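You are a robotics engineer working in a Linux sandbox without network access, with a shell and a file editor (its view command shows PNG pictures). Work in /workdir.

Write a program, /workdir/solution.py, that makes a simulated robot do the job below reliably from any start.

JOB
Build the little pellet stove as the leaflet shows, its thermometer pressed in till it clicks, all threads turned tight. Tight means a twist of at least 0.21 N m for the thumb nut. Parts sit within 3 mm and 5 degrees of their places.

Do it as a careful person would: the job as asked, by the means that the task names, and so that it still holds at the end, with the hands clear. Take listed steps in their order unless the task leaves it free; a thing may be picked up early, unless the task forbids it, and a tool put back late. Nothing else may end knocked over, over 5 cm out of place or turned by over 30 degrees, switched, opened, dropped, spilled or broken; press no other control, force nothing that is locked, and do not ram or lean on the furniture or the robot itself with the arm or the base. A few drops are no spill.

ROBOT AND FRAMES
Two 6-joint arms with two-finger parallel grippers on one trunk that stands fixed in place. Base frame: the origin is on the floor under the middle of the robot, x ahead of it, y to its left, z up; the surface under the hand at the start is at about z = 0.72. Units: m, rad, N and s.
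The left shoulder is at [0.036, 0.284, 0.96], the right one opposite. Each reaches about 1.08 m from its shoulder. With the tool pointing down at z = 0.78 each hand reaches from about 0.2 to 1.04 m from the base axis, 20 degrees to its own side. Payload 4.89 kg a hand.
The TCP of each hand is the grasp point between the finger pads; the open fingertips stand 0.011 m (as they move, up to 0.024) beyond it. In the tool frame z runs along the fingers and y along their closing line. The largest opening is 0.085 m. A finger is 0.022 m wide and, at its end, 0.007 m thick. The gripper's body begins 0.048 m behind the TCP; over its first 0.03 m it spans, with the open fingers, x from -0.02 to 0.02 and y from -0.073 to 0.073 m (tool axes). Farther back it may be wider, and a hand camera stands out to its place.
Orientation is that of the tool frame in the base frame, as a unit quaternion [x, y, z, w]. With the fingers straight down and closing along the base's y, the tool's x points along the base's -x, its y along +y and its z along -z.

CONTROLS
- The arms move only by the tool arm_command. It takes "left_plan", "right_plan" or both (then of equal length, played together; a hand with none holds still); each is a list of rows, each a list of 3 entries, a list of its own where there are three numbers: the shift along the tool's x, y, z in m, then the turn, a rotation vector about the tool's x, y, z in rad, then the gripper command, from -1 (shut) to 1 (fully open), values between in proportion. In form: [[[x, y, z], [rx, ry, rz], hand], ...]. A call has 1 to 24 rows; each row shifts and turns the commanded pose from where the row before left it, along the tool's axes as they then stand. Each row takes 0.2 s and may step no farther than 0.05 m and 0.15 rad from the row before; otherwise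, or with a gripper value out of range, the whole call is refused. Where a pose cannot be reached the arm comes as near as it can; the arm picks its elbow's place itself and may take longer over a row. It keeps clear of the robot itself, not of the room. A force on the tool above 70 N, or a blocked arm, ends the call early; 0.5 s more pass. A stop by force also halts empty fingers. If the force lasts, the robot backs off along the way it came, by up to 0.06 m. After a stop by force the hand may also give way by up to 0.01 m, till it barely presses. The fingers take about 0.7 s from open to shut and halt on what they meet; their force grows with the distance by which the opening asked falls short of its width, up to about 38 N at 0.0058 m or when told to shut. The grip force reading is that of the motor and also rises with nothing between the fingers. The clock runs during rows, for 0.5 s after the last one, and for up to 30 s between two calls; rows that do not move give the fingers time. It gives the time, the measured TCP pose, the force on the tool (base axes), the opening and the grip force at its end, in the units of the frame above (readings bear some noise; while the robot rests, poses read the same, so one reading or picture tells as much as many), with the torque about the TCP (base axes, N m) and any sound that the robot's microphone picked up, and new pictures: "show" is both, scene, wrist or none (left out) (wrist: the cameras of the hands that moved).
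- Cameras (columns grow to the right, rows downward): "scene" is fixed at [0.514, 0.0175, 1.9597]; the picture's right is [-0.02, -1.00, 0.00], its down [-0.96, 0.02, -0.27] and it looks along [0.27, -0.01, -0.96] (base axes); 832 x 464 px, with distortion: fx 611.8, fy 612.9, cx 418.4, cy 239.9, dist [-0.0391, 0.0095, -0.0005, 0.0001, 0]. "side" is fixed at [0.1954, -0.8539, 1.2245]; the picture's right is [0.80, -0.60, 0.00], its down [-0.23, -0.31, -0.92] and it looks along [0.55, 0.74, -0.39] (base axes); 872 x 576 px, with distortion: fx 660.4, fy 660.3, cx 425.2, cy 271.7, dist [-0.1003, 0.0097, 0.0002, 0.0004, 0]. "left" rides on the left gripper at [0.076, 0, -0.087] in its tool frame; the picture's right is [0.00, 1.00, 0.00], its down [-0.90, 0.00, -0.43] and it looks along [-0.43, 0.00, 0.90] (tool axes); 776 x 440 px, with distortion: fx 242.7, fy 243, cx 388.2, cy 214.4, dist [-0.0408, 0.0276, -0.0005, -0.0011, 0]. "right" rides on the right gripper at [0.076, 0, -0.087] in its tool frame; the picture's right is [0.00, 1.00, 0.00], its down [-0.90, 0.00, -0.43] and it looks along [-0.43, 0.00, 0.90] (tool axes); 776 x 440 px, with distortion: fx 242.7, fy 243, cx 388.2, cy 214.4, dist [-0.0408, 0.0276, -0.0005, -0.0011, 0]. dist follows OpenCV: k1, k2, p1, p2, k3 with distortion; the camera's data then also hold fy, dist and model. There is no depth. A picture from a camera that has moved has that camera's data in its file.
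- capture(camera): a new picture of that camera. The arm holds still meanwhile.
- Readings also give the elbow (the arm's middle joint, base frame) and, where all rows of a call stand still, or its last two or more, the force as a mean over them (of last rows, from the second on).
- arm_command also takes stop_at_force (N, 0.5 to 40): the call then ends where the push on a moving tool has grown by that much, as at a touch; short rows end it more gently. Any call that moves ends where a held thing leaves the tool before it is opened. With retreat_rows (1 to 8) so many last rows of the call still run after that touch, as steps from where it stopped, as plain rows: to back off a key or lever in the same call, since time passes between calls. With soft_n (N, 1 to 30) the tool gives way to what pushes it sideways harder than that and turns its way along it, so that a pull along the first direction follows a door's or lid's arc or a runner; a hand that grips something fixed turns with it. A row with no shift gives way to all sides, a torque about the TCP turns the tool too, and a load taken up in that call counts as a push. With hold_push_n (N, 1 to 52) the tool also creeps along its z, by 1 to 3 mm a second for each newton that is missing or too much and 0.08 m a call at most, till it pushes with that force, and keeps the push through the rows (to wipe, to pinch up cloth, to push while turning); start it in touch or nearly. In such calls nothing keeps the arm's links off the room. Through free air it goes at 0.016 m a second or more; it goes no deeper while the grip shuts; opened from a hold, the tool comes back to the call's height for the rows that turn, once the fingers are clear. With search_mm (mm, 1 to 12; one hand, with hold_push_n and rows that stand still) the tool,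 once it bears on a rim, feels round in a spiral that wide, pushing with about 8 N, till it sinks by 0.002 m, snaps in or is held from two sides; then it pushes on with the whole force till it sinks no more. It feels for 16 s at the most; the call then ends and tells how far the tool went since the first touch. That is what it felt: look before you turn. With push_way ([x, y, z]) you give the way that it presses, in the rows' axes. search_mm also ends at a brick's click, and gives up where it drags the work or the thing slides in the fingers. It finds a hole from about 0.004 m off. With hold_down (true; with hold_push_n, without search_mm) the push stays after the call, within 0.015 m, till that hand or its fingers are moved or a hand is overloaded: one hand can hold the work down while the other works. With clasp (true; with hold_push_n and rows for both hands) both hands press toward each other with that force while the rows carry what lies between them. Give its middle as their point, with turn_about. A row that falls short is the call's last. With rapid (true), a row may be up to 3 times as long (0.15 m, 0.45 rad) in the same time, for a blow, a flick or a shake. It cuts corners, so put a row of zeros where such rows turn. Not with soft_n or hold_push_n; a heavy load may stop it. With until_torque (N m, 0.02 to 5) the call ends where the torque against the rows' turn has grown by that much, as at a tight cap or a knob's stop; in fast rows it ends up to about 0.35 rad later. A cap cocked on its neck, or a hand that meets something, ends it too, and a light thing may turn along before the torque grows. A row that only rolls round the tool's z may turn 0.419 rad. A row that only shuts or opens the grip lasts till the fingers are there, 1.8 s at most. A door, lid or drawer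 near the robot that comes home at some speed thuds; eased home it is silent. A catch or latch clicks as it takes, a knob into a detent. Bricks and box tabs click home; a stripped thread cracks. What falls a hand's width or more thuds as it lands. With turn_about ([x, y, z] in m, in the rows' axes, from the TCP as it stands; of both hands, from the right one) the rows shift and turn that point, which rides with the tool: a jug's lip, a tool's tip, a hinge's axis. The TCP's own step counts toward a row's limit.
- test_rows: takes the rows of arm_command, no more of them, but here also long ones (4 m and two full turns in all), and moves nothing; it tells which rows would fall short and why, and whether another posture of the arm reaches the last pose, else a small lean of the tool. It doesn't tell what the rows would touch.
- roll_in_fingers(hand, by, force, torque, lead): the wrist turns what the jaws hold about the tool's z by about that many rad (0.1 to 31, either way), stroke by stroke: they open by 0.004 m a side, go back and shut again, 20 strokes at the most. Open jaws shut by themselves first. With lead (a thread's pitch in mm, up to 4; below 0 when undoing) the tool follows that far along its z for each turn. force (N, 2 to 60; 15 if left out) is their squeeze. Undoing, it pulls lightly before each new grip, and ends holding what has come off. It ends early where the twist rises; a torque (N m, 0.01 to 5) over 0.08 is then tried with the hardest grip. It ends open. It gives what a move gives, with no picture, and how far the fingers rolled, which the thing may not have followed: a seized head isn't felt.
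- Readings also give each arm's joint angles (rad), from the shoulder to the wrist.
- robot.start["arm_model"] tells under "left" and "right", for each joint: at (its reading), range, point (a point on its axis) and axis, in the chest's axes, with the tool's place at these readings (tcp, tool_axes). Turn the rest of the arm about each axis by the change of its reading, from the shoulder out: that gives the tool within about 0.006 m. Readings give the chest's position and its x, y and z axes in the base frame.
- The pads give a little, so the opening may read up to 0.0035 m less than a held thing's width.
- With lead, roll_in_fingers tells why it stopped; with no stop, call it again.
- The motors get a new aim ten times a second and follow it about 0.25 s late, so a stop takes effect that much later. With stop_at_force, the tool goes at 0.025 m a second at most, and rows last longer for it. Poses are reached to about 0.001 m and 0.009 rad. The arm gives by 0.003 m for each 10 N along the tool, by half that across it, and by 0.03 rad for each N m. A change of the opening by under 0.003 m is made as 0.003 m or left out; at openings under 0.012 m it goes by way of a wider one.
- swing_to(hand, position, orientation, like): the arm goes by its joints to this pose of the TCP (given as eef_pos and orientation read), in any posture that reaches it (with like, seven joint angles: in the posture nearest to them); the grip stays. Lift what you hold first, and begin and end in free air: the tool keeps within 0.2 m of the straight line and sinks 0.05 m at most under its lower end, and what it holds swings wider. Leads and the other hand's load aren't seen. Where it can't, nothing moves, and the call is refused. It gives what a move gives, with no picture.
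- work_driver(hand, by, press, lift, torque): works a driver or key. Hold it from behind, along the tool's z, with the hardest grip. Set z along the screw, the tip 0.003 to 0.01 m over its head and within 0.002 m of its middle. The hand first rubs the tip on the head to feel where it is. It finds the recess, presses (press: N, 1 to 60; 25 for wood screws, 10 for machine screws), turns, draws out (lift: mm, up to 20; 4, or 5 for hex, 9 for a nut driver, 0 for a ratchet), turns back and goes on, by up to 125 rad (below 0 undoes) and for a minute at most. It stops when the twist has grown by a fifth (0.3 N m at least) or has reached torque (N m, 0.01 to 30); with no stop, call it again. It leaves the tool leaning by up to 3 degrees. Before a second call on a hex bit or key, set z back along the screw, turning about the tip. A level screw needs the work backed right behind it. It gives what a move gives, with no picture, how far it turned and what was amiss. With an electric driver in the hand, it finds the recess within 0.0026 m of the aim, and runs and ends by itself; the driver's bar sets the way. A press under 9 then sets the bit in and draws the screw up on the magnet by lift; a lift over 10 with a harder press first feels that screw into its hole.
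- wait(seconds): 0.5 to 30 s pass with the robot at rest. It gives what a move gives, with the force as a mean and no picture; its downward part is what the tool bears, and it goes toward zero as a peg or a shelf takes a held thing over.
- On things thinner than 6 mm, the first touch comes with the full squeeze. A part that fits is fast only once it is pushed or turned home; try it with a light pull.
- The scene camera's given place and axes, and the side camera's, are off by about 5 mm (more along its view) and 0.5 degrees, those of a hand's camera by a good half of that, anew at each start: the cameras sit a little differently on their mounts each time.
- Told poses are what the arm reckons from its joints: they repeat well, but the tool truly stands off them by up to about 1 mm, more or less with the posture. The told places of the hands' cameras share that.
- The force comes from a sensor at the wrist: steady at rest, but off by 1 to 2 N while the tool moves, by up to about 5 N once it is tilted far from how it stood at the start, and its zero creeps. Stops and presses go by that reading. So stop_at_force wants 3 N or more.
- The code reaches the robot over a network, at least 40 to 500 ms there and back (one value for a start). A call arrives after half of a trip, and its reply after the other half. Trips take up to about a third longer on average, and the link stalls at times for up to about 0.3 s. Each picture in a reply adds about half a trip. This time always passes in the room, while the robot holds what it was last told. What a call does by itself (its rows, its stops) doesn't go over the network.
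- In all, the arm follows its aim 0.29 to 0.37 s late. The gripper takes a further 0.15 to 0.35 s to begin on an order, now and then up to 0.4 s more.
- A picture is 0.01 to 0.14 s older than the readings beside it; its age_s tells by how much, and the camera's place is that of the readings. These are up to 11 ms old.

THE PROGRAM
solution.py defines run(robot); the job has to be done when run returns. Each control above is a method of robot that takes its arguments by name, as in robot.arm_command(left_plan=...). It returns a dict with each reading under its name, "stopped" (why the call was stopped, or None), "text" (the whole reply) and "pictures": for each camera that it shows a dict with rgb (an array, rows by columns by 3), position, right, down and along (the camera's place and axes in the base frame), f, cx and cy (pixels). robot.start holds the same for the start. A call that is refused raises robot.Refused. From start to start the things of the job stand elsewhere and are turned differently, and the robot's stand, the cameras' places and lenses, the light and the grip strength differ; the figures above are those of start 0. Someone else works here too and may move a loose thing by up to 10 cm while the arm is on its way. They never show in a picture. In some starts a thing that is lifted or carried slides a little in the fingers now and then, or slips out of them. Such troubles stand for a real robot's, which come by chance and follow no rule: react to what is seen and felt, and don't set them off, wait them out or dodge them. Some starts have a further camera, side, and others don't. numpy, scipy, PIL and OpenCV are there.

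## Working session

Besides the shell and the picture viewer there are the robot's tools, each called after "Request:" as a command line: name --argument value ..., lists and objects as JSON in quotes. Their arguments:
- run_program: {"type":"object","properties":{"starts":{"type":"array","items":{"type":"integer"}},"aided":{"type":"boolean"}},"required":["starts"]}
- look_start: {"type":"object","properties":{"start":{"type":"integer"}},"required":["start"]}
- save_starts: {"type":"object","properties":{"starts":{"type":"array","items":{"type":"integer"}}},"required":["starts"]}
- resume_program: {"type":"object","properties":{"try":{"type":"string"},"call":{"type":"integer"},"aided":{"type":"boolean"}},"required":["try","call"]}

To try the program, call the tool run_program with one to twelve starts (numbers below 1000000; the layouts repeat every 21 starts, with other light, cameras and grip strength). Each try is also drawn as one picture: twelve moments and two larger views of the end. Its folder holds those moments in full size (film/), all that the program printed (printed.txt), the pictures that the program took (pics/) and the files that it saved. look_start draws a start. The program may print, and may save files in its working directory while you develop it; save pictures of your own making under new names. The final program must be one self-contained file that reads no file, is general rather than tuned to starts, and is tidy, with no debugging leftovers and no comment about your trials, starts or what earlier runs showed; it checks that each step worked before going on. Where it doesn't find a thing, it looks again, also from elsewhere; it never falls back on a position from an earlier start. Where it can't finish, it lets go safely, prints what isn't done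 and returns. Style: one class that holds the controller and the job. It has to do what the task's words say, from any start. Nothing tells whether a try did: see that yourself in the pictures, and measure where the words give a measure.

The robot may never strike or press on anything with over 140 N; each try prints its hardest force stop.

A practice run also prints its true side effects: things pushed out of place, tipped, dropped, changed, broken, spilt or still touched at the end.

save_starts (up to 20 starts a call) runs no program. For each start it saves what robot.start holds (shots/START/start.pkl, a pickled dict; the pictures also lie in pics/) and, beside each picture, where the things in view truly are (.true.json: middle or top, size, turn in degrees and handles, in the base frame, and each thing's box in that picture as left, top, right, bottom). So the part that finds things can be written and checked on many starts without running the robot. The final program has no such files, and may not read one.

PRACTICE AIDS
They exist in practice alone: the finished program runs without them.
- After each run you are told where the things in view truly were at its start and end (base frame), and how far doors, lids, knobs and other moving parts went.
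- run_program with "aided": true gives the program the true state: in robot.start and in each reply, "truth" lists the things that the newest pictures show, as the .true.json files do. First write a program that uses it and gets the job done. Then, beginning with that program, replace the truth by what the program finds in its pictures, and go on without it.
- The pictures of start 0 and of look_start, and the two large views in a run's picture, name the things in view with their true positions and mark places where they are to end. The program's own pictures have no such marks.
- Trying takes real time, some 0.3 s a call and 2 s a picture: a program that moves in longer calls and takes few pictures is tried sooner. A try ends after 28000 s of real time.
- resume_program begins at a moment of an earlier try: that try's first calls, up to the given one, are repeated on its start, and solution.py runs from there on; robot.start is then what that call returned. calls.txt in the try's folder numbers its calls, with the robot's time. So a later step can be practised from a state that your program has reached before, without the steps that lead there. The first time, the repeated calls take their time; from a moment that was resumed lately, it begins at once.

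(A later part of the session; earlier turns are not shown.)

```bash
cd /workdir; ls; wc -l src/*.py; ls runs | tail -20; cat build.py; cat sub.py
```

```text
base0.py
build.py
dev.py
geo.py
lg.sh
mont.py
pics
py
runs
shots
solution.py
src
start0
sub.py
tmp
truth.py
zoom.py
  219 src/a_geometry.py
   76 src/b_models.py
  168 src/c_arm.py
   29 src/c_steps.py
  294 src/c_vision.py
  199 src/d_control.py
  158 src/e_find.py
  213 src/f_job.py
  229 src/g_seat.py
   38 src/z_dev.py
 1623 total
010_start0
011_start0
012_start0
013_start0
013_start17
014_start17
015_start17
016_start0
017_start2
017_start38
017_start59
017_start7
018_start38
019_start38
020_start38
021_start38
022_start80
022_start84
022_start86
022_start91
import sys,glob,re
src=''.join(open(f).read() for f in sorted(glob.glob('/workdir/src/[a-y]*.py')))
if sys.argv[1:]==['final']:
    out=''.join(l for l in src.splitlines(True) if not l.rstrip().endswith('#D'))
else:
    out=src+open('/workdir/src/z_dev.py').read()+'\n'+(open(sys.argv[1]).read() if sys.argv[1:] else '')
open('/workdir/solution.py','w').write(out); compile(out,'solution.py','exec'); print(len(out.splitlines()),'lines')
def sub(p,a,b,n=1):
    p='/workdir/src/'+p+'.py'; s=open(p).read(); assert a in s,(p,a); open(p,'w').write(s.replace(a,b) if n==0 else s.replace(a,b,n))
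def cut(p,a,b,new):
    p='/workdir/src/'+p+'.py'; s=open(p).read(); i=s.index(a); j=s.index(b,i) if b else len(s); open(p,'w').write(s[:i]+new+s[j:])
```

```bash
cd /workdir; cat src/a_*.py src/b_*.py src/c_*.py
```

```text
"""Builds the little pellet stove: finds the parts by fitting solid models to pictures, then seats them by feel."""
from functools import cache, partial
from itertools import islice, product
from types import SimpleNamespace as Record

import cv2
import numpy as np
from scipy.spatial.transform import Rotation

X, Y, Z = np.eye(3)
MM = 0.001
TABLE = 0.72


# ---------------------------------------------------------------- frames

def frame(place=(0, 0, 0), turn=(0, 0, 0)):
    """The 4 x 4 pose with this origin and rotation vector."""
    pose = np.eye(4)
    pose[:3, :3] = cv2.Rodrigues(np.array(turn, float))[0]
    pose[:3, 3] = place
    return pose


def flat(x, y, yaw=0.0, z=TABLE):
    return frame((x, y, z), Z * yaw)


def inverse(pose):
    return np.linalg.inv(pose)


def carry(pose, points):
    return np.asarray(points, float) @ pose[:3, :3].T + pose[:3, 3]


def ground_of(pose):
    """The level pose on the table under this one."""
    return flat(*pose[:2, 3], yaw_of(pose))


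def shifted(pose, by):
    return frame(by) @ pose


def turn_of(pose):
    return Rotation.from_matrix(pose[:3, :3]).as_rotvec()


def yaw_of(pose):
    return np.arctan2(pose[1, 0] - pose[0, 1], pose[0, 0] + pose[1, 1])


def lean_of(pose):
    return np.arccos(min(1.0, abs(pose[2, 2])))


def size(vector):
    return np.linalg.norm(vector, axis=-1)


def unit(vector):
    return vector / np.maximum(size(vector), 1e-12)[..., None]


def direction(angle):
    return np.array([np.cos(angle), np.sin(angle)])


def apart(a, b):
    """The distance between two poses, seen from above."""
    return size(a[:2, 3] - b[:2, 3])


def angle_between(a, b):
    return np.arccos(np.clip((np.sum(a[:3, :3] * b[:3, :3]) - 1) / 2, -1, 1))


def among(thing, things):
    return any(thing is other for other in things)


def between(a, b, share):
    """The pose this share of the way from a to b."""
    pose = a @ frame(turn=turn_of(inverse(a) @ b) * share)
    pose[:3, 3] = a[:3, 3] + (b[:3, 3] - a[:3, 3]) * share
    return pose


# ---------------------------------------------------------------- solids (their measures are given in mm)

def prism(outline, axis, low, high, paint):
    """A convex outline (in the other two axes, in their order) drawn out along an axis."""
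    outline, low, high = np.array(outline) * MM, low * MM, high * MM
    ends = [np.insert(outline, axis, level, axis=1) for level in (low, high)]
    along = np.eye(3)[axis]
    normals = unit(np.cross(np.roll(ends[0], -1, 0) - ends[0], along))
    normals *= np.sign(np.sum(normals * (ends[0] - ends[0].mean(0)), 1))[:, None]
    planes = np.vstack([np.c_[normals, np.sum(normals * ends[0], 1)], [*-along, -low], [*along, high]])
    edges = [np.stack(pair, 1) for pair in (ends, *((end, np.roll(end, 1, 0)) for end in ends))]
    return Record(planes=planes, edges=np.vstack(edges), paint=paint)


def box(xs, ys, zs, paint):
    return prism([(xs[0], ys[0]), (xs[1], ys[0]), (xs[1], ys[1]), (xs[0], ys[1])], 2, *zs, paint)


def fence(xs, ys, zs, wall, paint):
    """Four walls around an inner rectangle."""
    wide = ys[0] - wall, ys[1] + wall
    return [box((xs[0] - wall, xs[0]), wide, zs, paint), box((xs[1], xs[1] + wall), wide, zs, paint),
            box(xs, (wide[0], ys[0]), zs, paint), box(xs, (ys[1], wide[1]), zs, paint)]


def tube(radius, zs, paint, bore=0.0, at=(0, 0)):
    return Record(radius=radius * MM, bore=bore * MM, zs=np.array(zs) * MM, at=np.array(at) * MM, paint=paint)


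def moved(solid, by):
    """The solid shifted by a vector (m)."""
    if hasattr(solid, 'bore'):
        return Record(radius=solid.radius, bore=solid.bore, zs=solid.zs + by[2], at=solid.at + by[:2], paint=solid.paint)
    normals = solid.planes[:, :3]
    return Record(planes=np.c_[normals, solid.planes[:, 3] + normals @ by], edges=solid.edges + by, paint=solid.paint)


def model(solids, spacing):
    """A rigid thing made of prisms and upright tubes, with points along all its edges."""
    spacing *= MM
    prisms = [s for s in solids if hasattr(s, 'planes')]
    tubes = [s for s in solids if hasattr(s, 'bore')]
    points, tangents = [], []
    for a, b in (edge for s in prisms for edge in s.edges):
        count = max(1, round(size(b - a) / spacing))
        points.append(a + np.outer((np.arange(count) + 0.5) / count, b - a))
        tangents.append(np.tile(unit(b - a), (count, 1)))
    for s in tubes:
        for radius in filter(None, (s.radius, s.bore)):
            angles = np.linspace(0, 2 * np.pi, max(16, round(2 * np.pi * radius / spacing)), endpoint=False)
            ring = np.c_[np.cos(angles), np.sin(angles), 0 * angles]
            points += [radius * ring + (*s.at, z) for z in s.zs]
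            tangents += [np.cross(Z, ring)] * 2
    most = max((len(s.planes) for s in prisms), default=1)
    planes = np.array([np.resize(s.planes, (most, 4)) for s in prisms]).reshape(-1, most, 4)
    points = np.vstack(points)
    return Record(solids=solids, planes=planes, tubes=tubes, paints=np.array([s.paint for s in prisms + tubes]),
                  points=points, tangents=np.vstack(tangents), spacing=spacing, low=points.min(0), high=points.max(0))


def trace(shape, eye, rays):
    """For each ray the depth, normal and paint of the first surface that it meets."""
    depths, normals = [], []
    if len(shape.planes):
        slope = np.einsum('spk,nk->snp', shape.planes[..., :3], rays)
        slope[abs(slope) < 1e-9] = 1e-9
        cuts = (shape.planes[..., 3] - shape.planes[..., :3] @ eye)[:, None] / slope
        entries = np.where(slope < 0, cuts, -np.inf)
        entry = entries.max(2)
        hit = (entry < np.where(slope > 0, cuts, np.inf).min(2)) & (entry > 0)
        depths += list(np.where(hit, entry, np.inf))
        normals += [planes[face, :3] for planes, face in zip(shape.planes, entries.argmax(2))]
    climb = np.where(abs(rays[:, 2]) < 1e-9, 1e-9, rays[:, 2])
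    square = np.sum(rays[:, :2] ** 2, 1) + 1e-12
    for s in shape.tubes:
        off = eye[:2] - s.at
        middle = -(rays[:, :2] @ off) / square
        outer, inner = (middle ** 2 - (off @ off - r * r) / square for r in (s.radius, s.bore))
        half, hollow = np.sqrt(outer.clip(0)), np.sqrt(inner.clip(0))
        first, last = np.sort([(z - eye[2]) / climb for z in s.zs], 0)
        entry = np.maximum(first, middle - half)
        inside = abs(entry - middle) < hollow
        entry = np.where(inside, middle + hollow, entry)
        depths.append(np.where((entry < np.minimum(last, middle + half)) & (entry > 0), entry, np.inf))
        side = unit(np.c_[off + rays[:, :2] * entry[:, None], 0 * entry]) * np.where(inside, -1, 1)[:, None]
        normals.append(np.where((entry == first)[:, None], -np.sign(climb)[:, None] * Z, side))
    nearest, each = np.argmin(depths, 0), np.arange(len(rays))
    return np.array(depths)[nearest, each], np.array(normals)[nearest, each], shape.paints[nearest]


def distance(shape, points):
    """How far each point is from the model (a little short near corners, below zero inside)."""
    gaps = [np.full(len(points), np.inf)]
    if len(shape.planes):
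        gaps.append((shape.planes[..., :3] @ points.T - shape.planes[..., 3:]).max(1).min(0))
    for s in shape.tubes:
        radial = size(points[:, :2] - s.at)
        gaps.append(np.max([radial - s.radius, s.bore - radial if s.bore else radial - s.radius,
                            s.zs[0] - points[:, 2], points[:, 2] - s.zs[1]], 0))
    return np.min(gaps, 0)


def footprint(shape, poses, margin):
    """The convex outline on the table that holds the model in all these poses, with a margin round it."""
    points = np.vstack([carry(pose, shape.points)[:, :2] for pose in poses])
    ring = margin * direction(np.arange(8) * np.pi / 4).T
    return cv2.convexHull((cv2.convexHull(points.astype(np.float32)) + ring).reshape(-1, 2).astype(np.float32))


def overlap(a, b):
    """The area that two footprints share."""
    return cv2.intersectConvexConvex(a / MM, b / MM)[0] * MM * MM


def outline_points(shape, eye):
    """The model's edge points and their tangents, with the tubes' outlines as seen from the eye."""
    points, tangents = [shape.points], [shape.tangents]
    for s in shape.tubes:
        way = eye[:2] - s.at
        count = int((s.zs[1] - s.zs[0]) / shape.spacing * 1.5)
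        if size(way) > s.radius and count:
            spread = np.arccos(s.radius / size(way))
            levels = np.interp(np.arange(count) + 0.5, (0, count), s.zs)
            for angle in np.arctan2(way[1], way[0]) + np.array([-spread, spread]):
                foot = s.at + s.radius * direction(angle)
                points.append(np.c_[np.tile(foot, (count, 1)), levels])
                tangents.append(np.tile(Z, (count, 1)))
    return np.vstack(points), np.vstack(tangents)


# ---------------------------------------------------------------- the parts

IRON, BLACK, STEEL, RED, WOOD, CLAY, BRASS, GREEN, WHITE, SHEET, DARK_WOOD, SHADOW = range(12)
TONES = np.array([-0.7, -1.8, np.nan, np.nan, np.nan, 0.7, np.nan, np.nan, 0.8, np.nan, np.nan, np.nan])
# For each paint its redness, blueness and brightness against the table's (as logarithms), then their spreads.
COLOURS = np.array([(0.0, 0.01, -0.6, 0.08, 0.06, 0.25), (0.2, 0.0, -1.2, 0.4, 0.15, 0.5),
                    (-0.04, 0.02, -0.05, 0.08, 0.06, 0.3), (0.63, -0.08, -0.25, 0.2, 0.1, 0.3),
                    (0.19, -0.27, -0.1, 0.08, 0.09, 0.22), (0.12, -0.27, 0.35, 0.07, 0.07, 0.2),
                    (0.18, -0.7, -0.15, 0.09, 0.2, 0.3), (-0.28, -0.12, -0.3, 0.16, 0.08, 0.3),
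                    (0.02, -0.05, 0.47, 0.07, 0.07, 0.17), (0.07, -0.09, -0.2, 0.09, 0.1, 0.25),
                    (0.25, -0.32, -0.55, 0.12, 0.14, 0.35), (-0.16, -0.05, -0.75, 0.13, 0.07, 0.35)])
FAINT = 0.025


def mirrored(make):
    """The solids that make gives for the left side (1) and for the right side (-1)."""
    return make(1) + make(-1)


BASE = [box((-147, 142.5), (-115, 115), (19, 30), IRON), box((58.1, 62.2), (-91, 91), (30, 30.2), BLACK),
        box((62.2, 66), (-95, 95), (30, 44), IRON), *fence((-128.2, 54.1), (-102, 102), (30, 44), 4, IRON),
        *fence((71.3, 130.5), (-66.6, 66.6), (30, 38), 3, IRON),
        *mirrored(lambda s: [box((58.1, 62.2), (s * 91, s * 95), (30, 44), IRON),
                             box((-17.6, 17.6), (s * 115, s * 152), (19, 28.5), IRON),
                             tube(8, (28.5, 79), IRON, at=(0, s * 140)), tube(4, (79, 98), STEEL, at=(0, s * 140)),
                             box((-146.4, -143.5), (s * 82, s * 113), (30, 55.6), IRON),
                             box((-139, -135.8), (s * 82, s * 113), (30, 55.6), IRON),
                             box((-143.5, -139), (s * 109.5, s * 113), (30, 55.6), IRON)])]
HOOD = [prism([(-110.5, 0), (110.5, 0), (110.5, 55), (70, 100), (-70, 100), (-110.5, 55)], 0, -134, 141, RED),
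        box((-23, 47), (-8.7, 8.7), (116, 131.5), WOOD), tube(22, (100, 100.2), BLACK, at=(101, 0)),
        tube(28, (100, 114.5), STEEL, 24, (-91, 0)), tube(8, (100, 107), STEEL, 3, (-29, -46)),
        *mirrored(lambda s: [box((-14, 14), (s * 110.5, s * 152.5), (50, 55), RED),
                             tube(4.7, (55, 55.2), STEEL, at=(0, s * 140))])]
GRATE = [box((-25.2, 25.2), (-62.1, 62.1), (0, 3.8), IRON), *fence((-25.2, 25.2), (-62.1, 62.1), (0, 35.4), 2.5, IRON),
         *(box((-18, 18), (y - 3, y + 3), (3.8, 3.9), BLACK) for y in np.linspace(-50, 50, 8))]
RACK = [box((-45, 45), (-70, 70), (0, 6), DARK_WOOD),
        *mirrored(lambda s: [box((s * a, s * b), (-70, 70), (6, 24), DARK_WOOD) for a, b in ((20, 29), (33, 42))])]


def guard(x=0, z=0):
    return [box((x - 1.5, x + 1.5), (-90, 90), (z, z + 52), SHEET)]


def front(x=0, z=0):
    outline = np.add([(-108, 0), (108, 0), (108, 55), (68, 100), (-68, 100), (-108, 55)], (0, z))
    return [prism(outline, 0, x - 1.5, x + 1.5, SHEET), box((x - 17, x - 1.5), (-24.5, 24.5), (z + 74, z + 94), WOOD)]


SHAPES = {name: model(solids, spacing) for name, solids, spacing in (
    ('base', BASE, 5), ('hood', HOOD, 4), ('rack', RACK, 4), ('full rack', RACK + guard(-34, 6) + front(26, 6), 4),
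    ('stand', [box((-20, 20), (-20, 20), (0, 6), WOOD), tube(9, (6, 32), WOOD, 3.3)], 3),
    ('brick', [box((-90, 90), (-25, 25), (0, 22), CLAY)], 4),
    ('guard', guard(), 3), ('front', front(), 3),
    ('grate', GRATE, 4),
    ('nut', [tube(8, (0, 4), BRASS, 4.5), tube(14, (4, 15), BRASS, 4.5)], 2),
    ('thermometer', [tube(2.5, (0, 25), STEEL), tube(17, (25, 36.8), STEEL), tube(15.4, (36.8, 37), WHITE),
                     tube(1.4, (37, 37.2), BLACK)], 2),
    ('hopper', [tube(21.2, (0, 12), STEEL, 18), tube(27.9, (12, 57.3), GREEN, 24.8), tube(24.8, (12, 15), SHADOW, 18),
                tube(24.8, (15, 57.2), SHADOW, 24.75)], 3),
    ('lid', [tube(24, (0, 8), STEEL), tube(27.8, (8, 10.8), STEEL), tube(9.4, (10.8, 26), WOOD)], 3),
    ('chimney', [tube(23, (0, 100), STEEL, 20)], 3),
    ('cowl', [tube(18.4, (0, 11.7), IRON), tube(24, (11.7, 14.7), IRON), tube(23.9, (14.7, 14.9), BLACK),
              tube(27, (25.1, 34), IRON)], 3))}
ROUND = 'nut', 'thermometer', 'hopper', 'lid', 'chimney', 'cowl'
LIKE_SIDES = {'brick': 2, 'guard': 2, 'grate': 2, 'rack': 2, 'stand': 4, **dict.fromkeys(ROUND, 24)}
NEEDLE = np.radians(135)
PLATE_PLACES = {'guard': frame((-0.0315, 0, 0.006), Y * -0.055), 'front': frame((0.0305, 0, 0.0055), Y * -0.065)}
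# The table's top, and what stands round it: the house wall and its door frame, the railing, the leaflet, the next table.
TABLE_HALF = 0.41, 0.6
TOP = model([box((-410, 410), (-600, 600), (-1, 0), SHEET)], 15)
ROOM = model([box((-410, 410), (-600, 600), (-60, 0), SHEET), box((-2000, 1000), (600, 900), (-720, 1500), WHITE),
              box((-620, -400), (570, 700), (-720, 1500), WHITE), box((420, 600), (-2000, 700), (-720, 330), WOOD),
              prism([(185, 0), (335, 285), (420, 285), (420, 0)], 1, -1500, -110, WHITE),
              box((-410, 410), (-1500, -630), (-60, 90), GREEN)], 500)


# ---------------------------------------------------------------- the arms

SIDES = {'left': 1, 'right': -1}
UPPER_ARM, FOREARM, WRIST_ASIDE, WRIST_AHEAD, TOOL_LENGTH = 0.425, 0.392, 0.134, 0.1, 0.2421
WIDEST = 0.085
DOWN = frame(turn=Y * np.pi)
LENS = np.array([0.076, 0, -0.087])
HAND_BALLS = np.array([(0.084, 0, -0.1, 0.026), (0.05, 0, -0.118, 0.02), (0, 0, -0.11, 0.044), (0, 0, -0.15, 0.048),
                       (0, 0, -0.195, 0.054), (0, 0, -0.242, 0.062), (0, 0, -0.27, 0.056)])


def shoulder(hand):
    return np.array([0.06, 0.42 * SIDES[hand], 0.96])


def bearing(hand, point):
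    """The direction and the distance of a point from the arm's first axis."""
    way = point[:2] - shoulder(hand)[:2]
    return np.arctan2(way[1], way[0]), size(way)


def posture(hand, pose):
    """How the arm stands with its tool in this pose, and how awkward that is; None if it can't get there."""
    x, y, z = pose[:3, :3].T
    wrist = pose[:3, 3] - TOOL_LENGTH * z
    heading, radius = bearing(hand, wrist)
< truncated lines 322-511 >
...   """A picture with its camera's data, and the hands (model, pose) that may hide things in it."""
    u, _, vt = np.linalg.svd(np.array([picture['right'], picture['down'], picture['along']], float).T)
    told = frame(picture['position'])
    told[:3, :3] = u @ vt
    image = cv2.GaussianBlur(np.asarray(picture['rgb'], np.float32), (0, 0), 0.7)
    focal = np.array([picture['f'], picture.get('fy', picture['f'])])
    centre = np.array([picture['cx'], picture['cy']])
    return Record(image=image + 12, told=told, mount=mount, hands=hands, focal=focal, centre=centre, grey=None,
                  dist=np.array(picture.get('dist', np.zeros(5)), float), widest=1.2 * np.sum((centre / focal) ** 2))


def sample(image, pixels):
    """The picture's values at these pixels, an array of any shape by two."""
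    listed = pixels.reshape(len(pixels), -1, 2).astype(np.float32)
    values = cv2.remap(image, listed, None, cv2.INTER_LINEAR, borderMode=cv2.BORDER_REPLICATE)
    return values.reshape(*pixels.shape[:-1], -1)


def shades(view, points):
    """The logarithms of the picture's colours at these points (base frame), an array of any shape by three."""
    pixels = project(view, carry(inverse(camera_pose(view)), points.reshape(-1, 3)))
    return np.log(sample(view.image, pixels.reshape(*points.shape[:-1], 2)))


def commonest(shade):
    """The middle of the densest cluster among these shades."""
    spots = np.c_[shade[:, [0, 2]] - shade[:, 1:2], shade.mean(1) / 5]
    near = size(spots[:, None] - spots[None]) < 0.045
    return np.median(shade[near[near.sum(1).argmax()]], 0)


def likeness(view, shade, paint, upward):
    """How much these shades look like a paint (0 to 1) on a face whose normal points so far upward."""
    red, green, blue = np.moveaxis(shade - view.grey, -1, 0)
    colour = np.stack([red - green, blue - green, (red + green + blue) / 3 + 0.35 * (upward < 0.5)], -1)
    return np.exp(-0.5 * np.mean(((colour - COLOURS[paint, :3]) / COLOURS[paint, 3:]) ** 2, -1))


def in_sight(view, points, others=(), border=4):
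    """Which points (base frame) lie in the picture, hidden neither by a hand nor by the other things."""
    camera = camera_pose(view)
    local = carry(inverse(camera), points)
    pixels = project(view, local)
    rows, columns = view.image.shape[:2]
    seen = (local[:, 2] > 0.03) & np.all((pixels > border) & (pixels < (columns - border, rows - border)), 1)
    for shape, pose in (*view.hands, *others):
        if seen.any():
            eye = carry(inverse(pose), camera[:3, 3])
            rays = carry(inverse(pose), points[seen]) - eye
            seen[seen] = trace(shape, eye, unit(rays))[0] > size(rays) - 0.002
    return seen


def facing_edges(shape, pose, eye):
    """The model's edge points that show from the eye, with their tangents and the directions across them.

    Each also has the sign of the contrast expected across it (0: unknown), a weight that is low for bare steel, which
    mirrors what is round it, and tells whether the paint changes there.
    """
    eye = carry(inverse(pose), eye)
    points, tangents = outline_points(shape, eye)
    reach = size(points - eye)
    across = np.cross(unit(points - eye), tangents)
    slant = size(across)
    across = unit(across)
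    (d0, n0, p0), (d1, n1, p1) = (trace(shape, eye, unit(points + across * side - eye)) for side in (-2e-4, 2e-4))
    nearer = np.minimum(d0, d1)
    bold = (p0 != p1) | np.isinf(d0 + d1)
    shows = bold | (abs(d0.clip(0, 9) - d1.clip(0, 9)) > 0.004) | (np.sum(n0 * n1, 1) < 0.9)
    keep = (nearer - reach < 0.003) & (reach - nearer < 0.0045) & (slant > 0.25) & shows
    tones = [np.where(np.isfinite(d), TONES[p] + 0.5 * (n @ pose[2, :3] - 1), 0.0)
             for d, n, p in ((d0, n0, p0), (d1, n1, p1))]
    contrast = np.nan_to_num(tones[1] - tones[0])
    weight = np.where(((p0 == STEEL) | np.isinf(d0)) & ((p1 == STEEL) | np.isinf(d1)), 0.3, 1.0)
    return [values[keep] for values in (points, tangents, across, np.sign(contrast) * (abs(contrast) > 0.3), weight, bold)]


def facing_surface(shape, pose, eye, count=400):
    """Points spread over the side of the model that shows from the eye, with their paints and how they face up."""
    eye = carry(inverse(pose), eye)
    rays = unit(np.random.default_rng(0).uniform(shape.low, shape.high, (count, 3)) - eye)
    depths, normals, paints = trace(shape, eye, rays)
    hit = np.isfinite(depths)
    return eye + rays[hit] * depths[hit, None], paints[hit], normals[hit] @ pose[2, :3]


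def visible_edges(view, shape, pose, others=()):
    """Those facing edges that lie in the view and that nothing hides."""
    *facing, _ = facing_edges(shape, pose, camera_pose(view)[:3, 3])
    seen = in_sight(view, carry(pose, facing[0]), others)
    points, tangents, across, sign, weight = (values[seen] for values in facing)
    return Record(view=view, points=points, tangents=tangents, across=across, sign=sign, weight=weight,
                  part=seen.sum() / max(1, len(seen)))


def edge_pixels(edges, pose, camera=None):
    """Where the edge points fall in their view, and the unit normals of the edges there."""
    local = inverse(camera_pose(edges.view) if camera is None else camera) @ pose
    pixels, ahead, aside = (project(edges.view, carry(local, edges.points + 1e-4 * way))
                            for way in (0, edges.tangents, edges.across))
    normals = unit(ahead - pixels)[:, ::-1] * (1, -1)
    return pixels, normals * np.sign(np.sum(normals * (aside - pixels), 1))[:, None]


def edge_profiles(edges, pixels, normals, reach):
    """How strongly the picture shows the expected edge at each half pixel along each normal."""
    steps = np.arange(-reach - 1, reach + 1.1, 0.5)
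    lines = pixels[:, None] + steps[:, None] * normals[:, None]
    along = normals[:, None, ::-1] * (1, -1)
    values = sum(sample(edges.view.image, lines + k * along) for k in (-1.5, 0, 1.5)) / 3
    level = cv2.blur(values, (21, 1), borderType=cv2.BORDER_REFLECT)
    slope = (values[:, 2:] - values[:, :-2]) / level[:, 1:-1]
    grey = slope.mean(2)
    colour = (size(slope - grey[..., None]) - 0.012).clip(0)
    grey = np.where(edges.sign[:, None] == 0, abs(grey), (grey * edges.sign[:, None]).clip(0))
    return steps[1:-1], np.hypot(grey, colour)


def match_edges(edges, pose, reach):
    """For each edge point the pixel of the best edge near it, its normal, how clear it is (0 to 1) and the profile."""
    pixels, normals = edge_pixels(edges, pose)
    steps, strength = edge_profiles(edges, pixels, normals, reach)
    before, middle, after = strength[:, :-2], strength[:, 1:-1], strength[:, 2:]
    clear = np.where((middle >= before) & (middle > after), middle ** 2 / (middle ** 2 + FAINT ** 2), 0)
    best = np.argmax(clear * middle ** 0.25 * np.exp(-0.7 * (steps[1:-1] / reach) ** 2), 1)
    before, middle, after, clear = (v[np.arange(len(best)), best] for v in (before, middle, after, clear))
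    offset = steps[1:-1][best] + (0.25 * (before - after) / np.minimum(before - 2 * middle + after, -1e-9)).clip(-1, 1)
    return pixels + normals * offset[:, None], normals, clear, strength


def best_jump(strength, slopes, spread, reach):
    """The step that brings most edge points onto edges, found by breeding ever finer trial steps from the best ones."""
    widths = np.linalg.cholesky(np.linalg.inv(slopes.T @ slopes / len(slopes) * (3 / reach) ** 2 + np.diag(spread ** -2.0)))
    random = np.random.default_rng(0)
    few = random.permutation(len(slopes))[:400]
    merit, slopes = (strength / (strength + 4 * FAINT))[few], slopes[few]
    trials = np.zeros((1, len(spread)))
    for count, scale, keep in ((2000, 1.5, 40), (1000, 0.6, 25), (700, 0.35, 12), (400, 0.2, 1)):
        changes = random.normal(size=(count, len(spread))) * random.uniform(0, scale, (count, 1)) @ widths.T
        trials = np.vstack([trials, np.resize(trials, changes.shape) + changes])
        places = np.rint(2 * (trials @ slopes.T + reach)).astype(int).clip(0, merit.shape[1] - 1)
        scores = merit[np.arange(len(few)), places].mean(1) - 0.003 * np.sum((trials / spread) ** 2, 1)
        trials = trials[np.argsort(-scores)[:keep]]
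    return trials[0]


def fit(views, shape, pose, slack, others=(), reaches=(5, 2.5, 1.5), calibrate=False, pivot=None):
    """Moves the model till its edges lie on those of the pictures.

    slack is how far it may shift and turn along the axes of pivot (left out: level axes at its own origin). With
    calibrate the cameras' mounts are corrected too. Gives the pose and the share of the edge points that were found.
    """
    pivot = frame(pose[:3, 3], Z * yaw_of(pose)) if pivot is None else pivot
    mounts = list({id(v.mount): v.mount for v in views}.values()) if calibrate else []
    spread = np.concatenate([slack] + [m.slack for m in mounts])
    free = np.flatnonzero(spread)
    start, state, share = inverse(pivot) @ pose, np.zeros(len(spread)), 0.0
    for k, mount in enumerate(mounts, 1):
        state[6 * k:6 * k + 6] = *mount.fix[:3, 3], *turn_of(mount.fix)

    def apply(values):
        for k, mount in enumerate(mounts, 1):
            mount.fix = frame(*values[6 * k:6 * k + 6].reshape(2, 3))
        return pivot @ frame(values[:3], values[3:6]) @ start

    def misses(values):
        moved = apply(values)
        return np.concatenate([np.sum((project(e.view, carry(inverse(camera_pose(e.view)) @ moved, e.points))
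                                       - found) * normals, 1) for e, (found, normals, *_) in zip(all_edges, matches)])

    for reach in reaches:
        all_edges = [e for e in (visible_edges(v, shape, pose, others) for v in views) if len(e.points) > 5]
        if not all_edges:
            return pose, 0.0
        matches = [match_edges(e, pose, reach) for e in all_edges]
        weight = np.concatenate([e.weight for e in all_edges])
        clear = np.concatenate([m[2] for m in matches]) * weight / weight.mean()
        miss = misses(state)
        slopes = np.array([(misses(state + 1e-5 * np.eye(len(state))[k]) - miss) / 1e-5 for k in free]).T
        step, trust = np.zeros(len(free)), min(1.0, 40 * len(matches) / len(miss))
        if reach > 3.5:
            step = best_jump(np.vstack([m[3] for m in matches]), slopes, spread[free], reach)
        else:
            for _ in range(6):
                weights = trust * clear / (1 + ((miss + slopes @ step) / (0.35 * reach)) ** 2) ** 2
                step = -np.linalg.solve((slopes.T * weights) @ slopes + np.diag(spread[free] ** -2.0),
                                        (slopes.T * weights) @ miss + state[free] / spread[free] ** 2)
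        state[free] += step
        pose = apply(state)
        share = float(np.mean(clear * (abs(miss + slopes @ step) < 1.0)))
    return pose, share


def colour_match(views, shape, pose, others=()):
    """How well the model's paints agree with the pictures (0 to 1)."""
    likes = [[]]
    for view in views:
        points, paints, upward = facing_surface(shape, pose, camera_pose(view)[:3, 3])
        points = carry(pose, points)
        likes.append(likeness(view, shades(view, points), paints, upward)[in_sight(view, points, others)])
    likes = np.concatenate(likes)
    return likes.sum() / max(1, len(likes))


def read_needle(view, pose):
    """The thermometer's pose, turned about its stem so that it has the needle where the picture shows it."""
    angles = np.radians(np.arange(360))
    spokes = np.insert(direction(angles).T[:, None] * np.linspace(0.004, 0.01, 7)[:, None], 2, 0.037, 2)
    shade = shades(view, carry(pose, spokes))
    redness = (0.5 * shade[..., 0] - shade[..., 1]).mean(1)
    redness = sum(np.roll(redness, k) * (7 - abs(k)) for k in range(-6, 7)) / 49
    if redness.max() - np.median(redness) < 0.04:
        return pose
    return pose @ frame(turn=Z * (angles[redness.argmax()] - NEEDLE))


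def propose(view, shape, rest, angles, area, half):
    """Poses of a model that lies on the table as rest says, turned by one of the angles: the likeliest first.

    The search covers half[0] by half[1] to either side of the pose area. The picture is laid flat at the heights of
    the model's points, and each of them votes with the edge or the colour that it finds there.
    """
    radius = size(carry(rest, shape.points)[:, :2]).max()
    cell = max(0.0025, radius / 30)
    rim = int(radius / cell) + 2
    xs, ys = (np.arange(-int(h / cell) - rim, int(h / cell) + rim + 1) * cell for h in half)
    ground = carry(area, np.stack(np.meshgrid(xs, ys, 0.0, indexing='ij'), -1)[:, :, 0])
    inner = ground[rim:-rim, rim:-rim]
    eye = camera_pose(view)[:3, 3]

    @cache
    def layer(level):
        points = ground + Z * level
        coarse = in_sight(view, points[::4, ::4].reshape(-1, 3)).reshape(points[::4, ::4].shape[:2])
        shade = shades(view, points)
        slopes = [cv2.Sobel(shade, cv2.CV_32F, dx, 1 - dx) / 8 for dx in (0, 1)]
        return shade, slopes, coarse.repeat(4, 0).repeat(4, 1)[:len(xs), :len(ys)]

    @cache
    def edge_cue(level, sector):
        _, (along_x, along_y), seen = layer(level)
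        cos, sin = np.cos(sector * np.pi / 12), np.sin(sector * np.pi / 12)
        strength = (size(along_y * cos - along_x * sin) - 1.5 * size(along_x * cos + along_y * sin)).clip(0)
        return np.where(seen, strength / (strength + 0.06), 0.15).astype(np.float32)

    @cache
    def paint_cue(level, paint, upward):
        shade, _, seen = layer(level)
        return np.where(seen, likeness(view, shade, paint, upward), 0.3).astype(np.float32)

    def votes(points, cue, *keys):
        total = np.zeros(inner.shape[:2], np.float32)
        chosen = np.linspace(0, len(points) - 1, min(60, len(points))).astype(int)
        for k in chosen:
            row, column = np.rint(points[k, :2] / cell).astype(int) + rim
            level = round(points[k, 2] / 2 / cell) * 2 * cell
            total += cue(level, *(key[k] for key in keys))[row:row + len(total), column:column + total.shape[1]]
        return total / max(1, len(chosen))

    scores = []
    for angle in angles:
        lying = frame(turn=Z * angle) @ rest
        points, tangents, *_, bold = facing_edges(shape, area @ lying, eye)
        tangents = tangents @ lying[:3, :3].T
        level = bold & (abs(tangents[:, 2]) < 0.4)
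        sectors = np.rint(np.arctan2(tangents[level, 1], tangents[level, 0]) * 12 / np.pi).astype(int) % 12
        surface, paints, upward = facing_surface(shape, area @ lying, eye)
        scores.append(votes(carry(lying, points[level]), edge_cue, sectors)
                      * votes(carry(lying, surface), paint_cue, paints, upward > 0.5))
    best, turns = np.max(scores, 0), np.argmax(scores, 0)
    while best.max() > 0.1:
        row, column = np.unravel_index(best.argmax(), best.shape)
        yield area @ frame((xs[row + rim], ys[column + rim], 0), Z * angles[turns[row, column]]) @ rest
        best[size(inner - inner[row, column]) < 0.02] = 0
```

```bash
cd /workdir; cat src/c_arm.py src/c_steps.py; sed -n 1,40p src/c_vision.py
```

```text
# ---------------------------------------------------------------- the arms

SIDES = {'left': 1, 'right': -1}
UPPER_ARM, FOREARM, WRIST_ASIDE, WRIST_AHEAD, TOOL_LENGTH = 0.425, 0.392, 0.134, 0.1, 0.2421
WIDEST = 0.085
DOWN = frame(turn=Y * np.pi)
LENS = np.array([0.076, 0, -0.087])
HAND_BALLS = np.array([(0.084, 0, -0.1, 0.026), (0.05, 0, -0.118, 0.02), (0, 0, -0.11, 0.044), (0, 0, -0.15, 0.048),
                       (0, 0, -0.195, 0.054), (0, 0, -0.242, 0.062), (0, 0, -0.27, 0.056)])


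def shoulder(hand):
    return np.array([0.06, 0.42 * SIDES[hand], 0.96])


def bearing(hand, point):
    """The direction and the distance of a point from the arm's first axis."""
    way = point[:2] - shoulder(hand)[:2]
    return np.arctan2(way[1], way[0]), size(way)


def posture(hand, pose):
    """How the arm stands with its tool in this pose, and how awkward that is; None if it can't get there."""
    x, y, z = pose[:3, :3].T
    wrist = pose[:3, 3] - TOOL_LENGTH * z
    heading, radius = bearing(hand, wrist)
    if radius < 0.22:
        return None
    swing = heading + SIDES[hand] * np.arcsin(WRIST_ASIDE / radius)
    out, aside = np.array([np.cos(swing), np.sin(swing), 0]), np.array([-np.sin(swing), np.cos(swing), 0])
    ahead = unit(Z * (z @ out) - out * z[2])
    cuff = wrist - WRIST_AHEAD * ahead + SIDES[hand] * WRIST_ASIDE * aside
    far, high = (cuff - shoulder(hand)) @ out, cuff[2] - shoulder(hand)[2]
    bend = (far ** 2 + high ** 2 - UPPER_ARM ** 2 - FOREARM ** 2) / (2 * UPPER_ARM * FOREARM)
    roll = np.arctan2(-y @ ahead, -x @ ahead)
    if not -0.93 < bend < 0.98 or abs(roll) > 2.95 or abs(z @ aside) > 0.88:
        return None
    elbow = np.arccos(bend)
    lift = np.arctan2(far, high) - np.arctan2(FOREARM * np.sin(elbow), UPPER_ARM + FOREARM * bend)
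    return Record(knee=shoulder(hand) + UPPER_ARM * (out * np.sin(lift) + Z * np.cos(lift)), cuff=cuff, wrist=wrist,
                  ahead=ahead, inward=-SIDES[hand] * aside, roll=roll, elbow=elbow,
                  strain=0.05 * abs(roll) + max(0, abs(roll) - 2.6) + 1.5 * max(0, 0.55 - elbow))


def arm_balls(hand, pose):
    """Balls (x, y, z, radius) that cover the arm and the hand's camera; None if the pose is out of reach."""
    arm = posture(hand, pose)
    if arm is None:
        return None
    links = ((shoulder(hand) + 0.138 * arm.inward, arm.knee + 0.138 * arm.inward, 7, 0.075),
             (arm.knee, arm.cuff, 8, 0.06), (arm.cuff - 0.012 * arm.inward, arm.cuff + 0.134 * arm.inward, 4, 0.06),
             (arm.wrist - 0.125 * arm.ahead, arm.wrist - 0.05 * arm.ahead, 2, 0.06))
    return np.vstack([np.c_[np.linspace(a, b, count), np.full(count, radius)] for a, b, count, radius in links]
                     + [np.c_[carry(pose, HAND_BALLS[:, :3]), HAND_BALLS[:, 3]]])


def drawn_in(hand, pose):
    """The pose itself, or the nearest one toward the arm's first axis that the arm reaches."""
    way = unit((shoulder(hand) - pose[:3, 3]) * (1, 1, 0))
    for step in np.arange(0, 0.3, 0.005):
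        if posture(hand, shifted(pose, way * step)):
            return shifted(pose, way * step)
    return pose


def line(a, b):
    """Poses along the straight way from a to b."""
    count = int(max(size(a[:3, 3] - b[:3, 3]) / 0.015, angle_between(a, b) / 0.1)) + 2
    return [between(a, b, share) for share in np.linspace(0, 1, count)]


def arc(hand, a, b, laps, bulge):
    """Poses from a to b round the arm's first axis, bulging aside; the tool turns about the upright, so its load stays level."""
    yaw = yaw_of(b @ inverse(a)) + 2 * np.pi * laps
    tilt = turn_of(inverse(frame(turn=Z * yaw) @ a) @ b)
    ends = np.array([bearing(hand, pose[:3, 3]) for pose in (a, b)])
    poses = []
    for share in np.linspace(0, 1, int(max((apart(a, b) + size(bulge)) / 0.02, np.hypot(yaw, size(tilt)) / 0.1)) + 2):
        heading, radius = ends[0] + (ends[1] - ends[0]) * share
        pose = frame(turn=Z * yaw * share) @ a @ frame(turn=tilt * share)
        pose[:2, 3] = shoulder(hand)[:2] + radius * direction(heading) + bulge * np.sin(np.pi * share)
        poses.append(pose)
    return poses


def relief(scenery, margin):
    """A function that tells how high these things stand within the margin round any points."""
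    def cells(points):
        return tuple(np.rint(points[..., axis] / 0.005 + 300).astype(int).clip(0, 599) for axis in (0, 1))

    heights = np.full((600, 600), TABLE, np.float32)
    for shape, pose in scenery:
        points = carry(pose, np.vstack([shape.points, facing_surface(shape, pose, pose[:3, 3] + 9 * Z)[0]]))
        np.maximum.at(heights, cells(points), points[:, 2])
    heights = cv2.dilate(heights, cv2.getStructuringElement(cv2.MORPH_ELLIPSE, (2 * round(margin / 0.005) + 1,) * 2))
    return lambda points: heights[cells(points)]


def rows_along(poses, step, grip):
    """Rows that lead along the poses in steps of this length at most, easing in and out."""
    spans = [max(size(a[:3, 3] - b[:3, 3]) / step, angle_between(a, b) / min(0.14, 0.02 + 3 * step), 1e-9)
             for a, b in zip(poses, poses[1:])]
    count = int(sum(spans)) + 3
    weights = np.cumsum([0] + [min(k + 1, count - k, 3) for k in range(count)])
    places = np.interp(weights / weights[-1] * sum(spans), np.cumsum([0] + spans), np.arange(len(poses)))
    stops = [between(poses[k], poses[k + 1], place - k)
             for place, k in zip(places, np.minimum(places.astype(int), len(spans) - 1))]
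    moves = [inverse(a) @ b for a, b in zip(stops, stops[1:])]
    return [[move[:3, 3].tolist(), turn_of(move).tolist(), grip] for move in moves]


def fingertip(opening):
    """How far the fingertips stand beyond the TCP."""
    return np.sqrt(0.0575 ** 2 - (opening / 2 - 0.0057) ** 2) - 0.033


@cache
def gripper(opening):
    """The gripper's model in the tool's frame."""
    pad, tip = opening / 2 / MM, fingertip(opening) / MM
    finger = np.array([(0, 0), (7, 0), (17, -28), (33, -50), (0, -50)]) + (pad, tip)
    links = [(pad + 14, tip - 42), (pad + 34, tip - 48), (70, -78), (45, -92), (4, -78), (pad, tip - 46)]
    return model([tube(44, (-250, -80), BLACK), box((-20, 20), (-40, 40), (-80, -48), BLACK),
                  *mirrored(lambda s: [prism(np.multiply(outline, (s, 1)), 0, -half, half, BLACK)
                                       for outline, half in ((finger, 11.5), (links, 20))])], 8)


def hold(point, heading, width, beyond, floor=-99, cost=0.0):
    """A way to take a part (mm): the pads meet it at the point and reach so far beyond, but not below the floor."""
    return Record(point=np.array(point) * MM, heading=heading, width=width * MM, beyond=beyond * MM, floor=floor * MM,
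                  cost=cost)


def all_round(level, *measures):
    return [hold((0, 0, level), heading, *measures) for heading in np.radians(np.arange(0, 180, 15))]


ACROSS = np.pi / 2
HOLDS = {
    'base': [hold((-130.2, 0, 38), ACROSS, 4, 5)],
    'brick': [hold((0, 0, 17), 0, 50, 5, 11)],
    'guard': [hold((0, y, 44), ACROSS, 3, 8, cost=abs(y) / 400) for y in (0, -25, 25, -50, 50, -70, 70)],
    'grate': mirrored(lambda s: [hold((s * 26.5, 0, 28), ACROSS, 3, 8), hold((0, s * 63.5, 28), 0, 3, 8, cost=0.15)]),
    'hood': [hold((12, 0, 124), 0, 17.4, 9), hold((12, 0, 124), ACROSS, 70, 9, cost=0.3)],
    'nut': all_round(10, 28, 6, 3),
    'thermometer': all_round(31, 34, 5, 21),
    'front': [hold((-14.5, 0, 84), 0, 49, 9)],
    'hopper': all_round(45, 56, 10),
    'lid': all_round(20, 19, 6),
    'chimney': all_round(85, 46, 12),
    'cowl': all_round(30, 54, 7)}


@cache
def grasps(name):
    """The tool's poses in a part's frame that take it, upright and leaning about the fingers' closing line."""
    found = []
    for way, flip, lean in product(HOLDS[name], (0, np.pi), np.radians(np.arange(-60, 61, 7.5))):
        pads = frame(way.point, Z * (way.heading + flip)) @ frame(turn=Y * lean) @ DOWN
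        for back in np.arange(0, way.beyond + 0.004, 0.001):
            pose = pads @ frame(Z * (way.beyond - back - fingertip(way.width)))
            points = carry(pose, gripper(way.width + 0.005).points)
            if points[:, 2].min() > way.floor and distance(SHAPES[name], points).min() > 0.001:
                found.append(Record(pose=pose, width=way.width, lean=abs(lean), cost=way.cost + 3 * abs(lean)))
                break
    return found


# ---------------------------------------------------------------- the leaflet

def seat(name, place, depth, on='base', above=None, narrows=None, drop=0, catch=0, push=10, snug=(0, 0, 0)):
    """A step of the leaflet, in mm and N.

    The part has its place on the base, goes in so deep into what it sits on, and is past all rims below the height
    narrows. It is let go short of its place where the fingers have no room (drop), or where it meets a thread or a clip
    (catch). It takes this push at most. Some parts are set snug against one side, and a plate leans on that side.
    """
    return Record(name=name, place=frame(np.array(place) * MM), depth=depth * MM, on=on, push=push, snug=np.array(snug),
                  above=(above or depth + 25) * MM, narrows=(narrows or depth - 3) * MM, drop=drop * MM,
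                  short=(drop + catch) * MM, lean=frame(turn=0.03 * np.cross(Z, snug) * (name in PLATE_PLACES)),
                  most_lean=0.0 if name == 'nut' else 9.0)


STEPS = [seat('brick', (-37.05, 76.2, 30), 14, drop=3, snug=Y), seat('brick', (-37.05, -76.2, 30), 14, drop=3, snug=-Y),
         seat('brick', (-37.05, 25.5, 30), 22, drop=11, snug=Y), seat('brick', (-37.05, -25, 30), 22, drop=11),
         seat('guard', (60.15, 0, 30), 14, snug=-X), seat('grate', (100.9, 0, 30), 8),
         seat('hood', (0.3, 0, 30), 26, above=85, narrows=12),
         *(seat('nut', (0, y, 85), 13, 'hood', catch=7.5) for y in (140, -140)),
         seat('thermometer', (-29, -46, 114.5), 22.5, 'hood', catch=7.5, push=18),
         seat('front', (-141.2, 0, 30), 26, snug=-X),
         seat('hopper', (101, 0, 118), 12, 'hood'), seat('lid', (101, 0, 167.3), 8, 'hopper'),
         seat('chimney', (-91, 0, 130), 14.5, 'hood', push=25), seat('cowl', (-91, 0, 218), 12, 'chimney')]
STOW_THERMOMETER = seat('thermometer', (0, 0, 7), 25, 'stand')
PLACES = {'base': np.eye(4), 'stand': np.eye(4), **{step.name: step.place for step in STEPS}}
NUT_TORQUE, NUT_PITCH = 0.3, 1.25
BACK, LIFT, RELEASE = 0.07, 0.025, 0.009

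# ---------------------------------------------------------------- pictures

def camera_pose(view):
    """Where the camera stood: its told place with the correction found for its mount."""
    return view.told @ view.mount.fix


def project(view, points):
    """The pixels of points that are given in the camera's frame."""
    x, y = (points[:, :2] / np.maximum(points[:, 2:], 1e-3)).T
    k1, k2, p1, p2, k3 = view.dist
    r2 = np.minimum(x * x + y * y, view.widest)
    gain = 1 + r2 * (k1 + r2 * (k2 + r2 * k3))
    return np.c_[x * gain + 2 * p1 * x * y + p2 * (r2 + 2 * x * x),
                 y * gain + 2 * p2 * x * y + p1 * (r2 + 2 * y * y)] * view.focal + view.centre


def make_view(picture, mount, hands):
    """A picture with its camera's data, and the hands (model, pose) that may hide things in it."""
    u, _, vt = np.linalg.svd(np.array([picture['right'], picture['down'], picture['along']], float).T)
    told = frame(picture['position'])
    told[:3, :3] = u @ vt
    image = cv2.GaussianBlur(np.asarray(picture['rgb'], np.float32), (0, 0), 0.7)
    focal = np.array([picture['f'], picture.get('fy', picture['f'])])
    centre = np.array([picture['cx'], picture['cy']])
    return Record(image=image + 12, told=told, mount=mount, hands=hands, focal=focal, centre=centre, grey=None,
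                  dist=np.array(picture.get('dist', np.zeros(5)), float), widest=1.2 * np.sum((centre / focal) ** 2))


def sample(image, pixels):
    """The picture's values at these pixels, an array of any shape by two."""
    listed = pixels.reshape(len(pixels), -1, 2).astype(np.float32)
    values = cv2.remap(image, listed, None, cv2.INTER_LINEAR, borderMode=cv2.BORDER_REPLICATE)
    return values.reshape(*pixels.shape[:-1], -1)


def shades(view, points):
    """The logarithms of the picture's colours at these points (base frame), an array of any shape by three."""
    pixels = project(view, carry(inverse(camera_pose(view)), points.reshape(-1, 3)))
    return np.log(sample(view.image, pixels.reshape(*points.shape[:-1], 2)))
```

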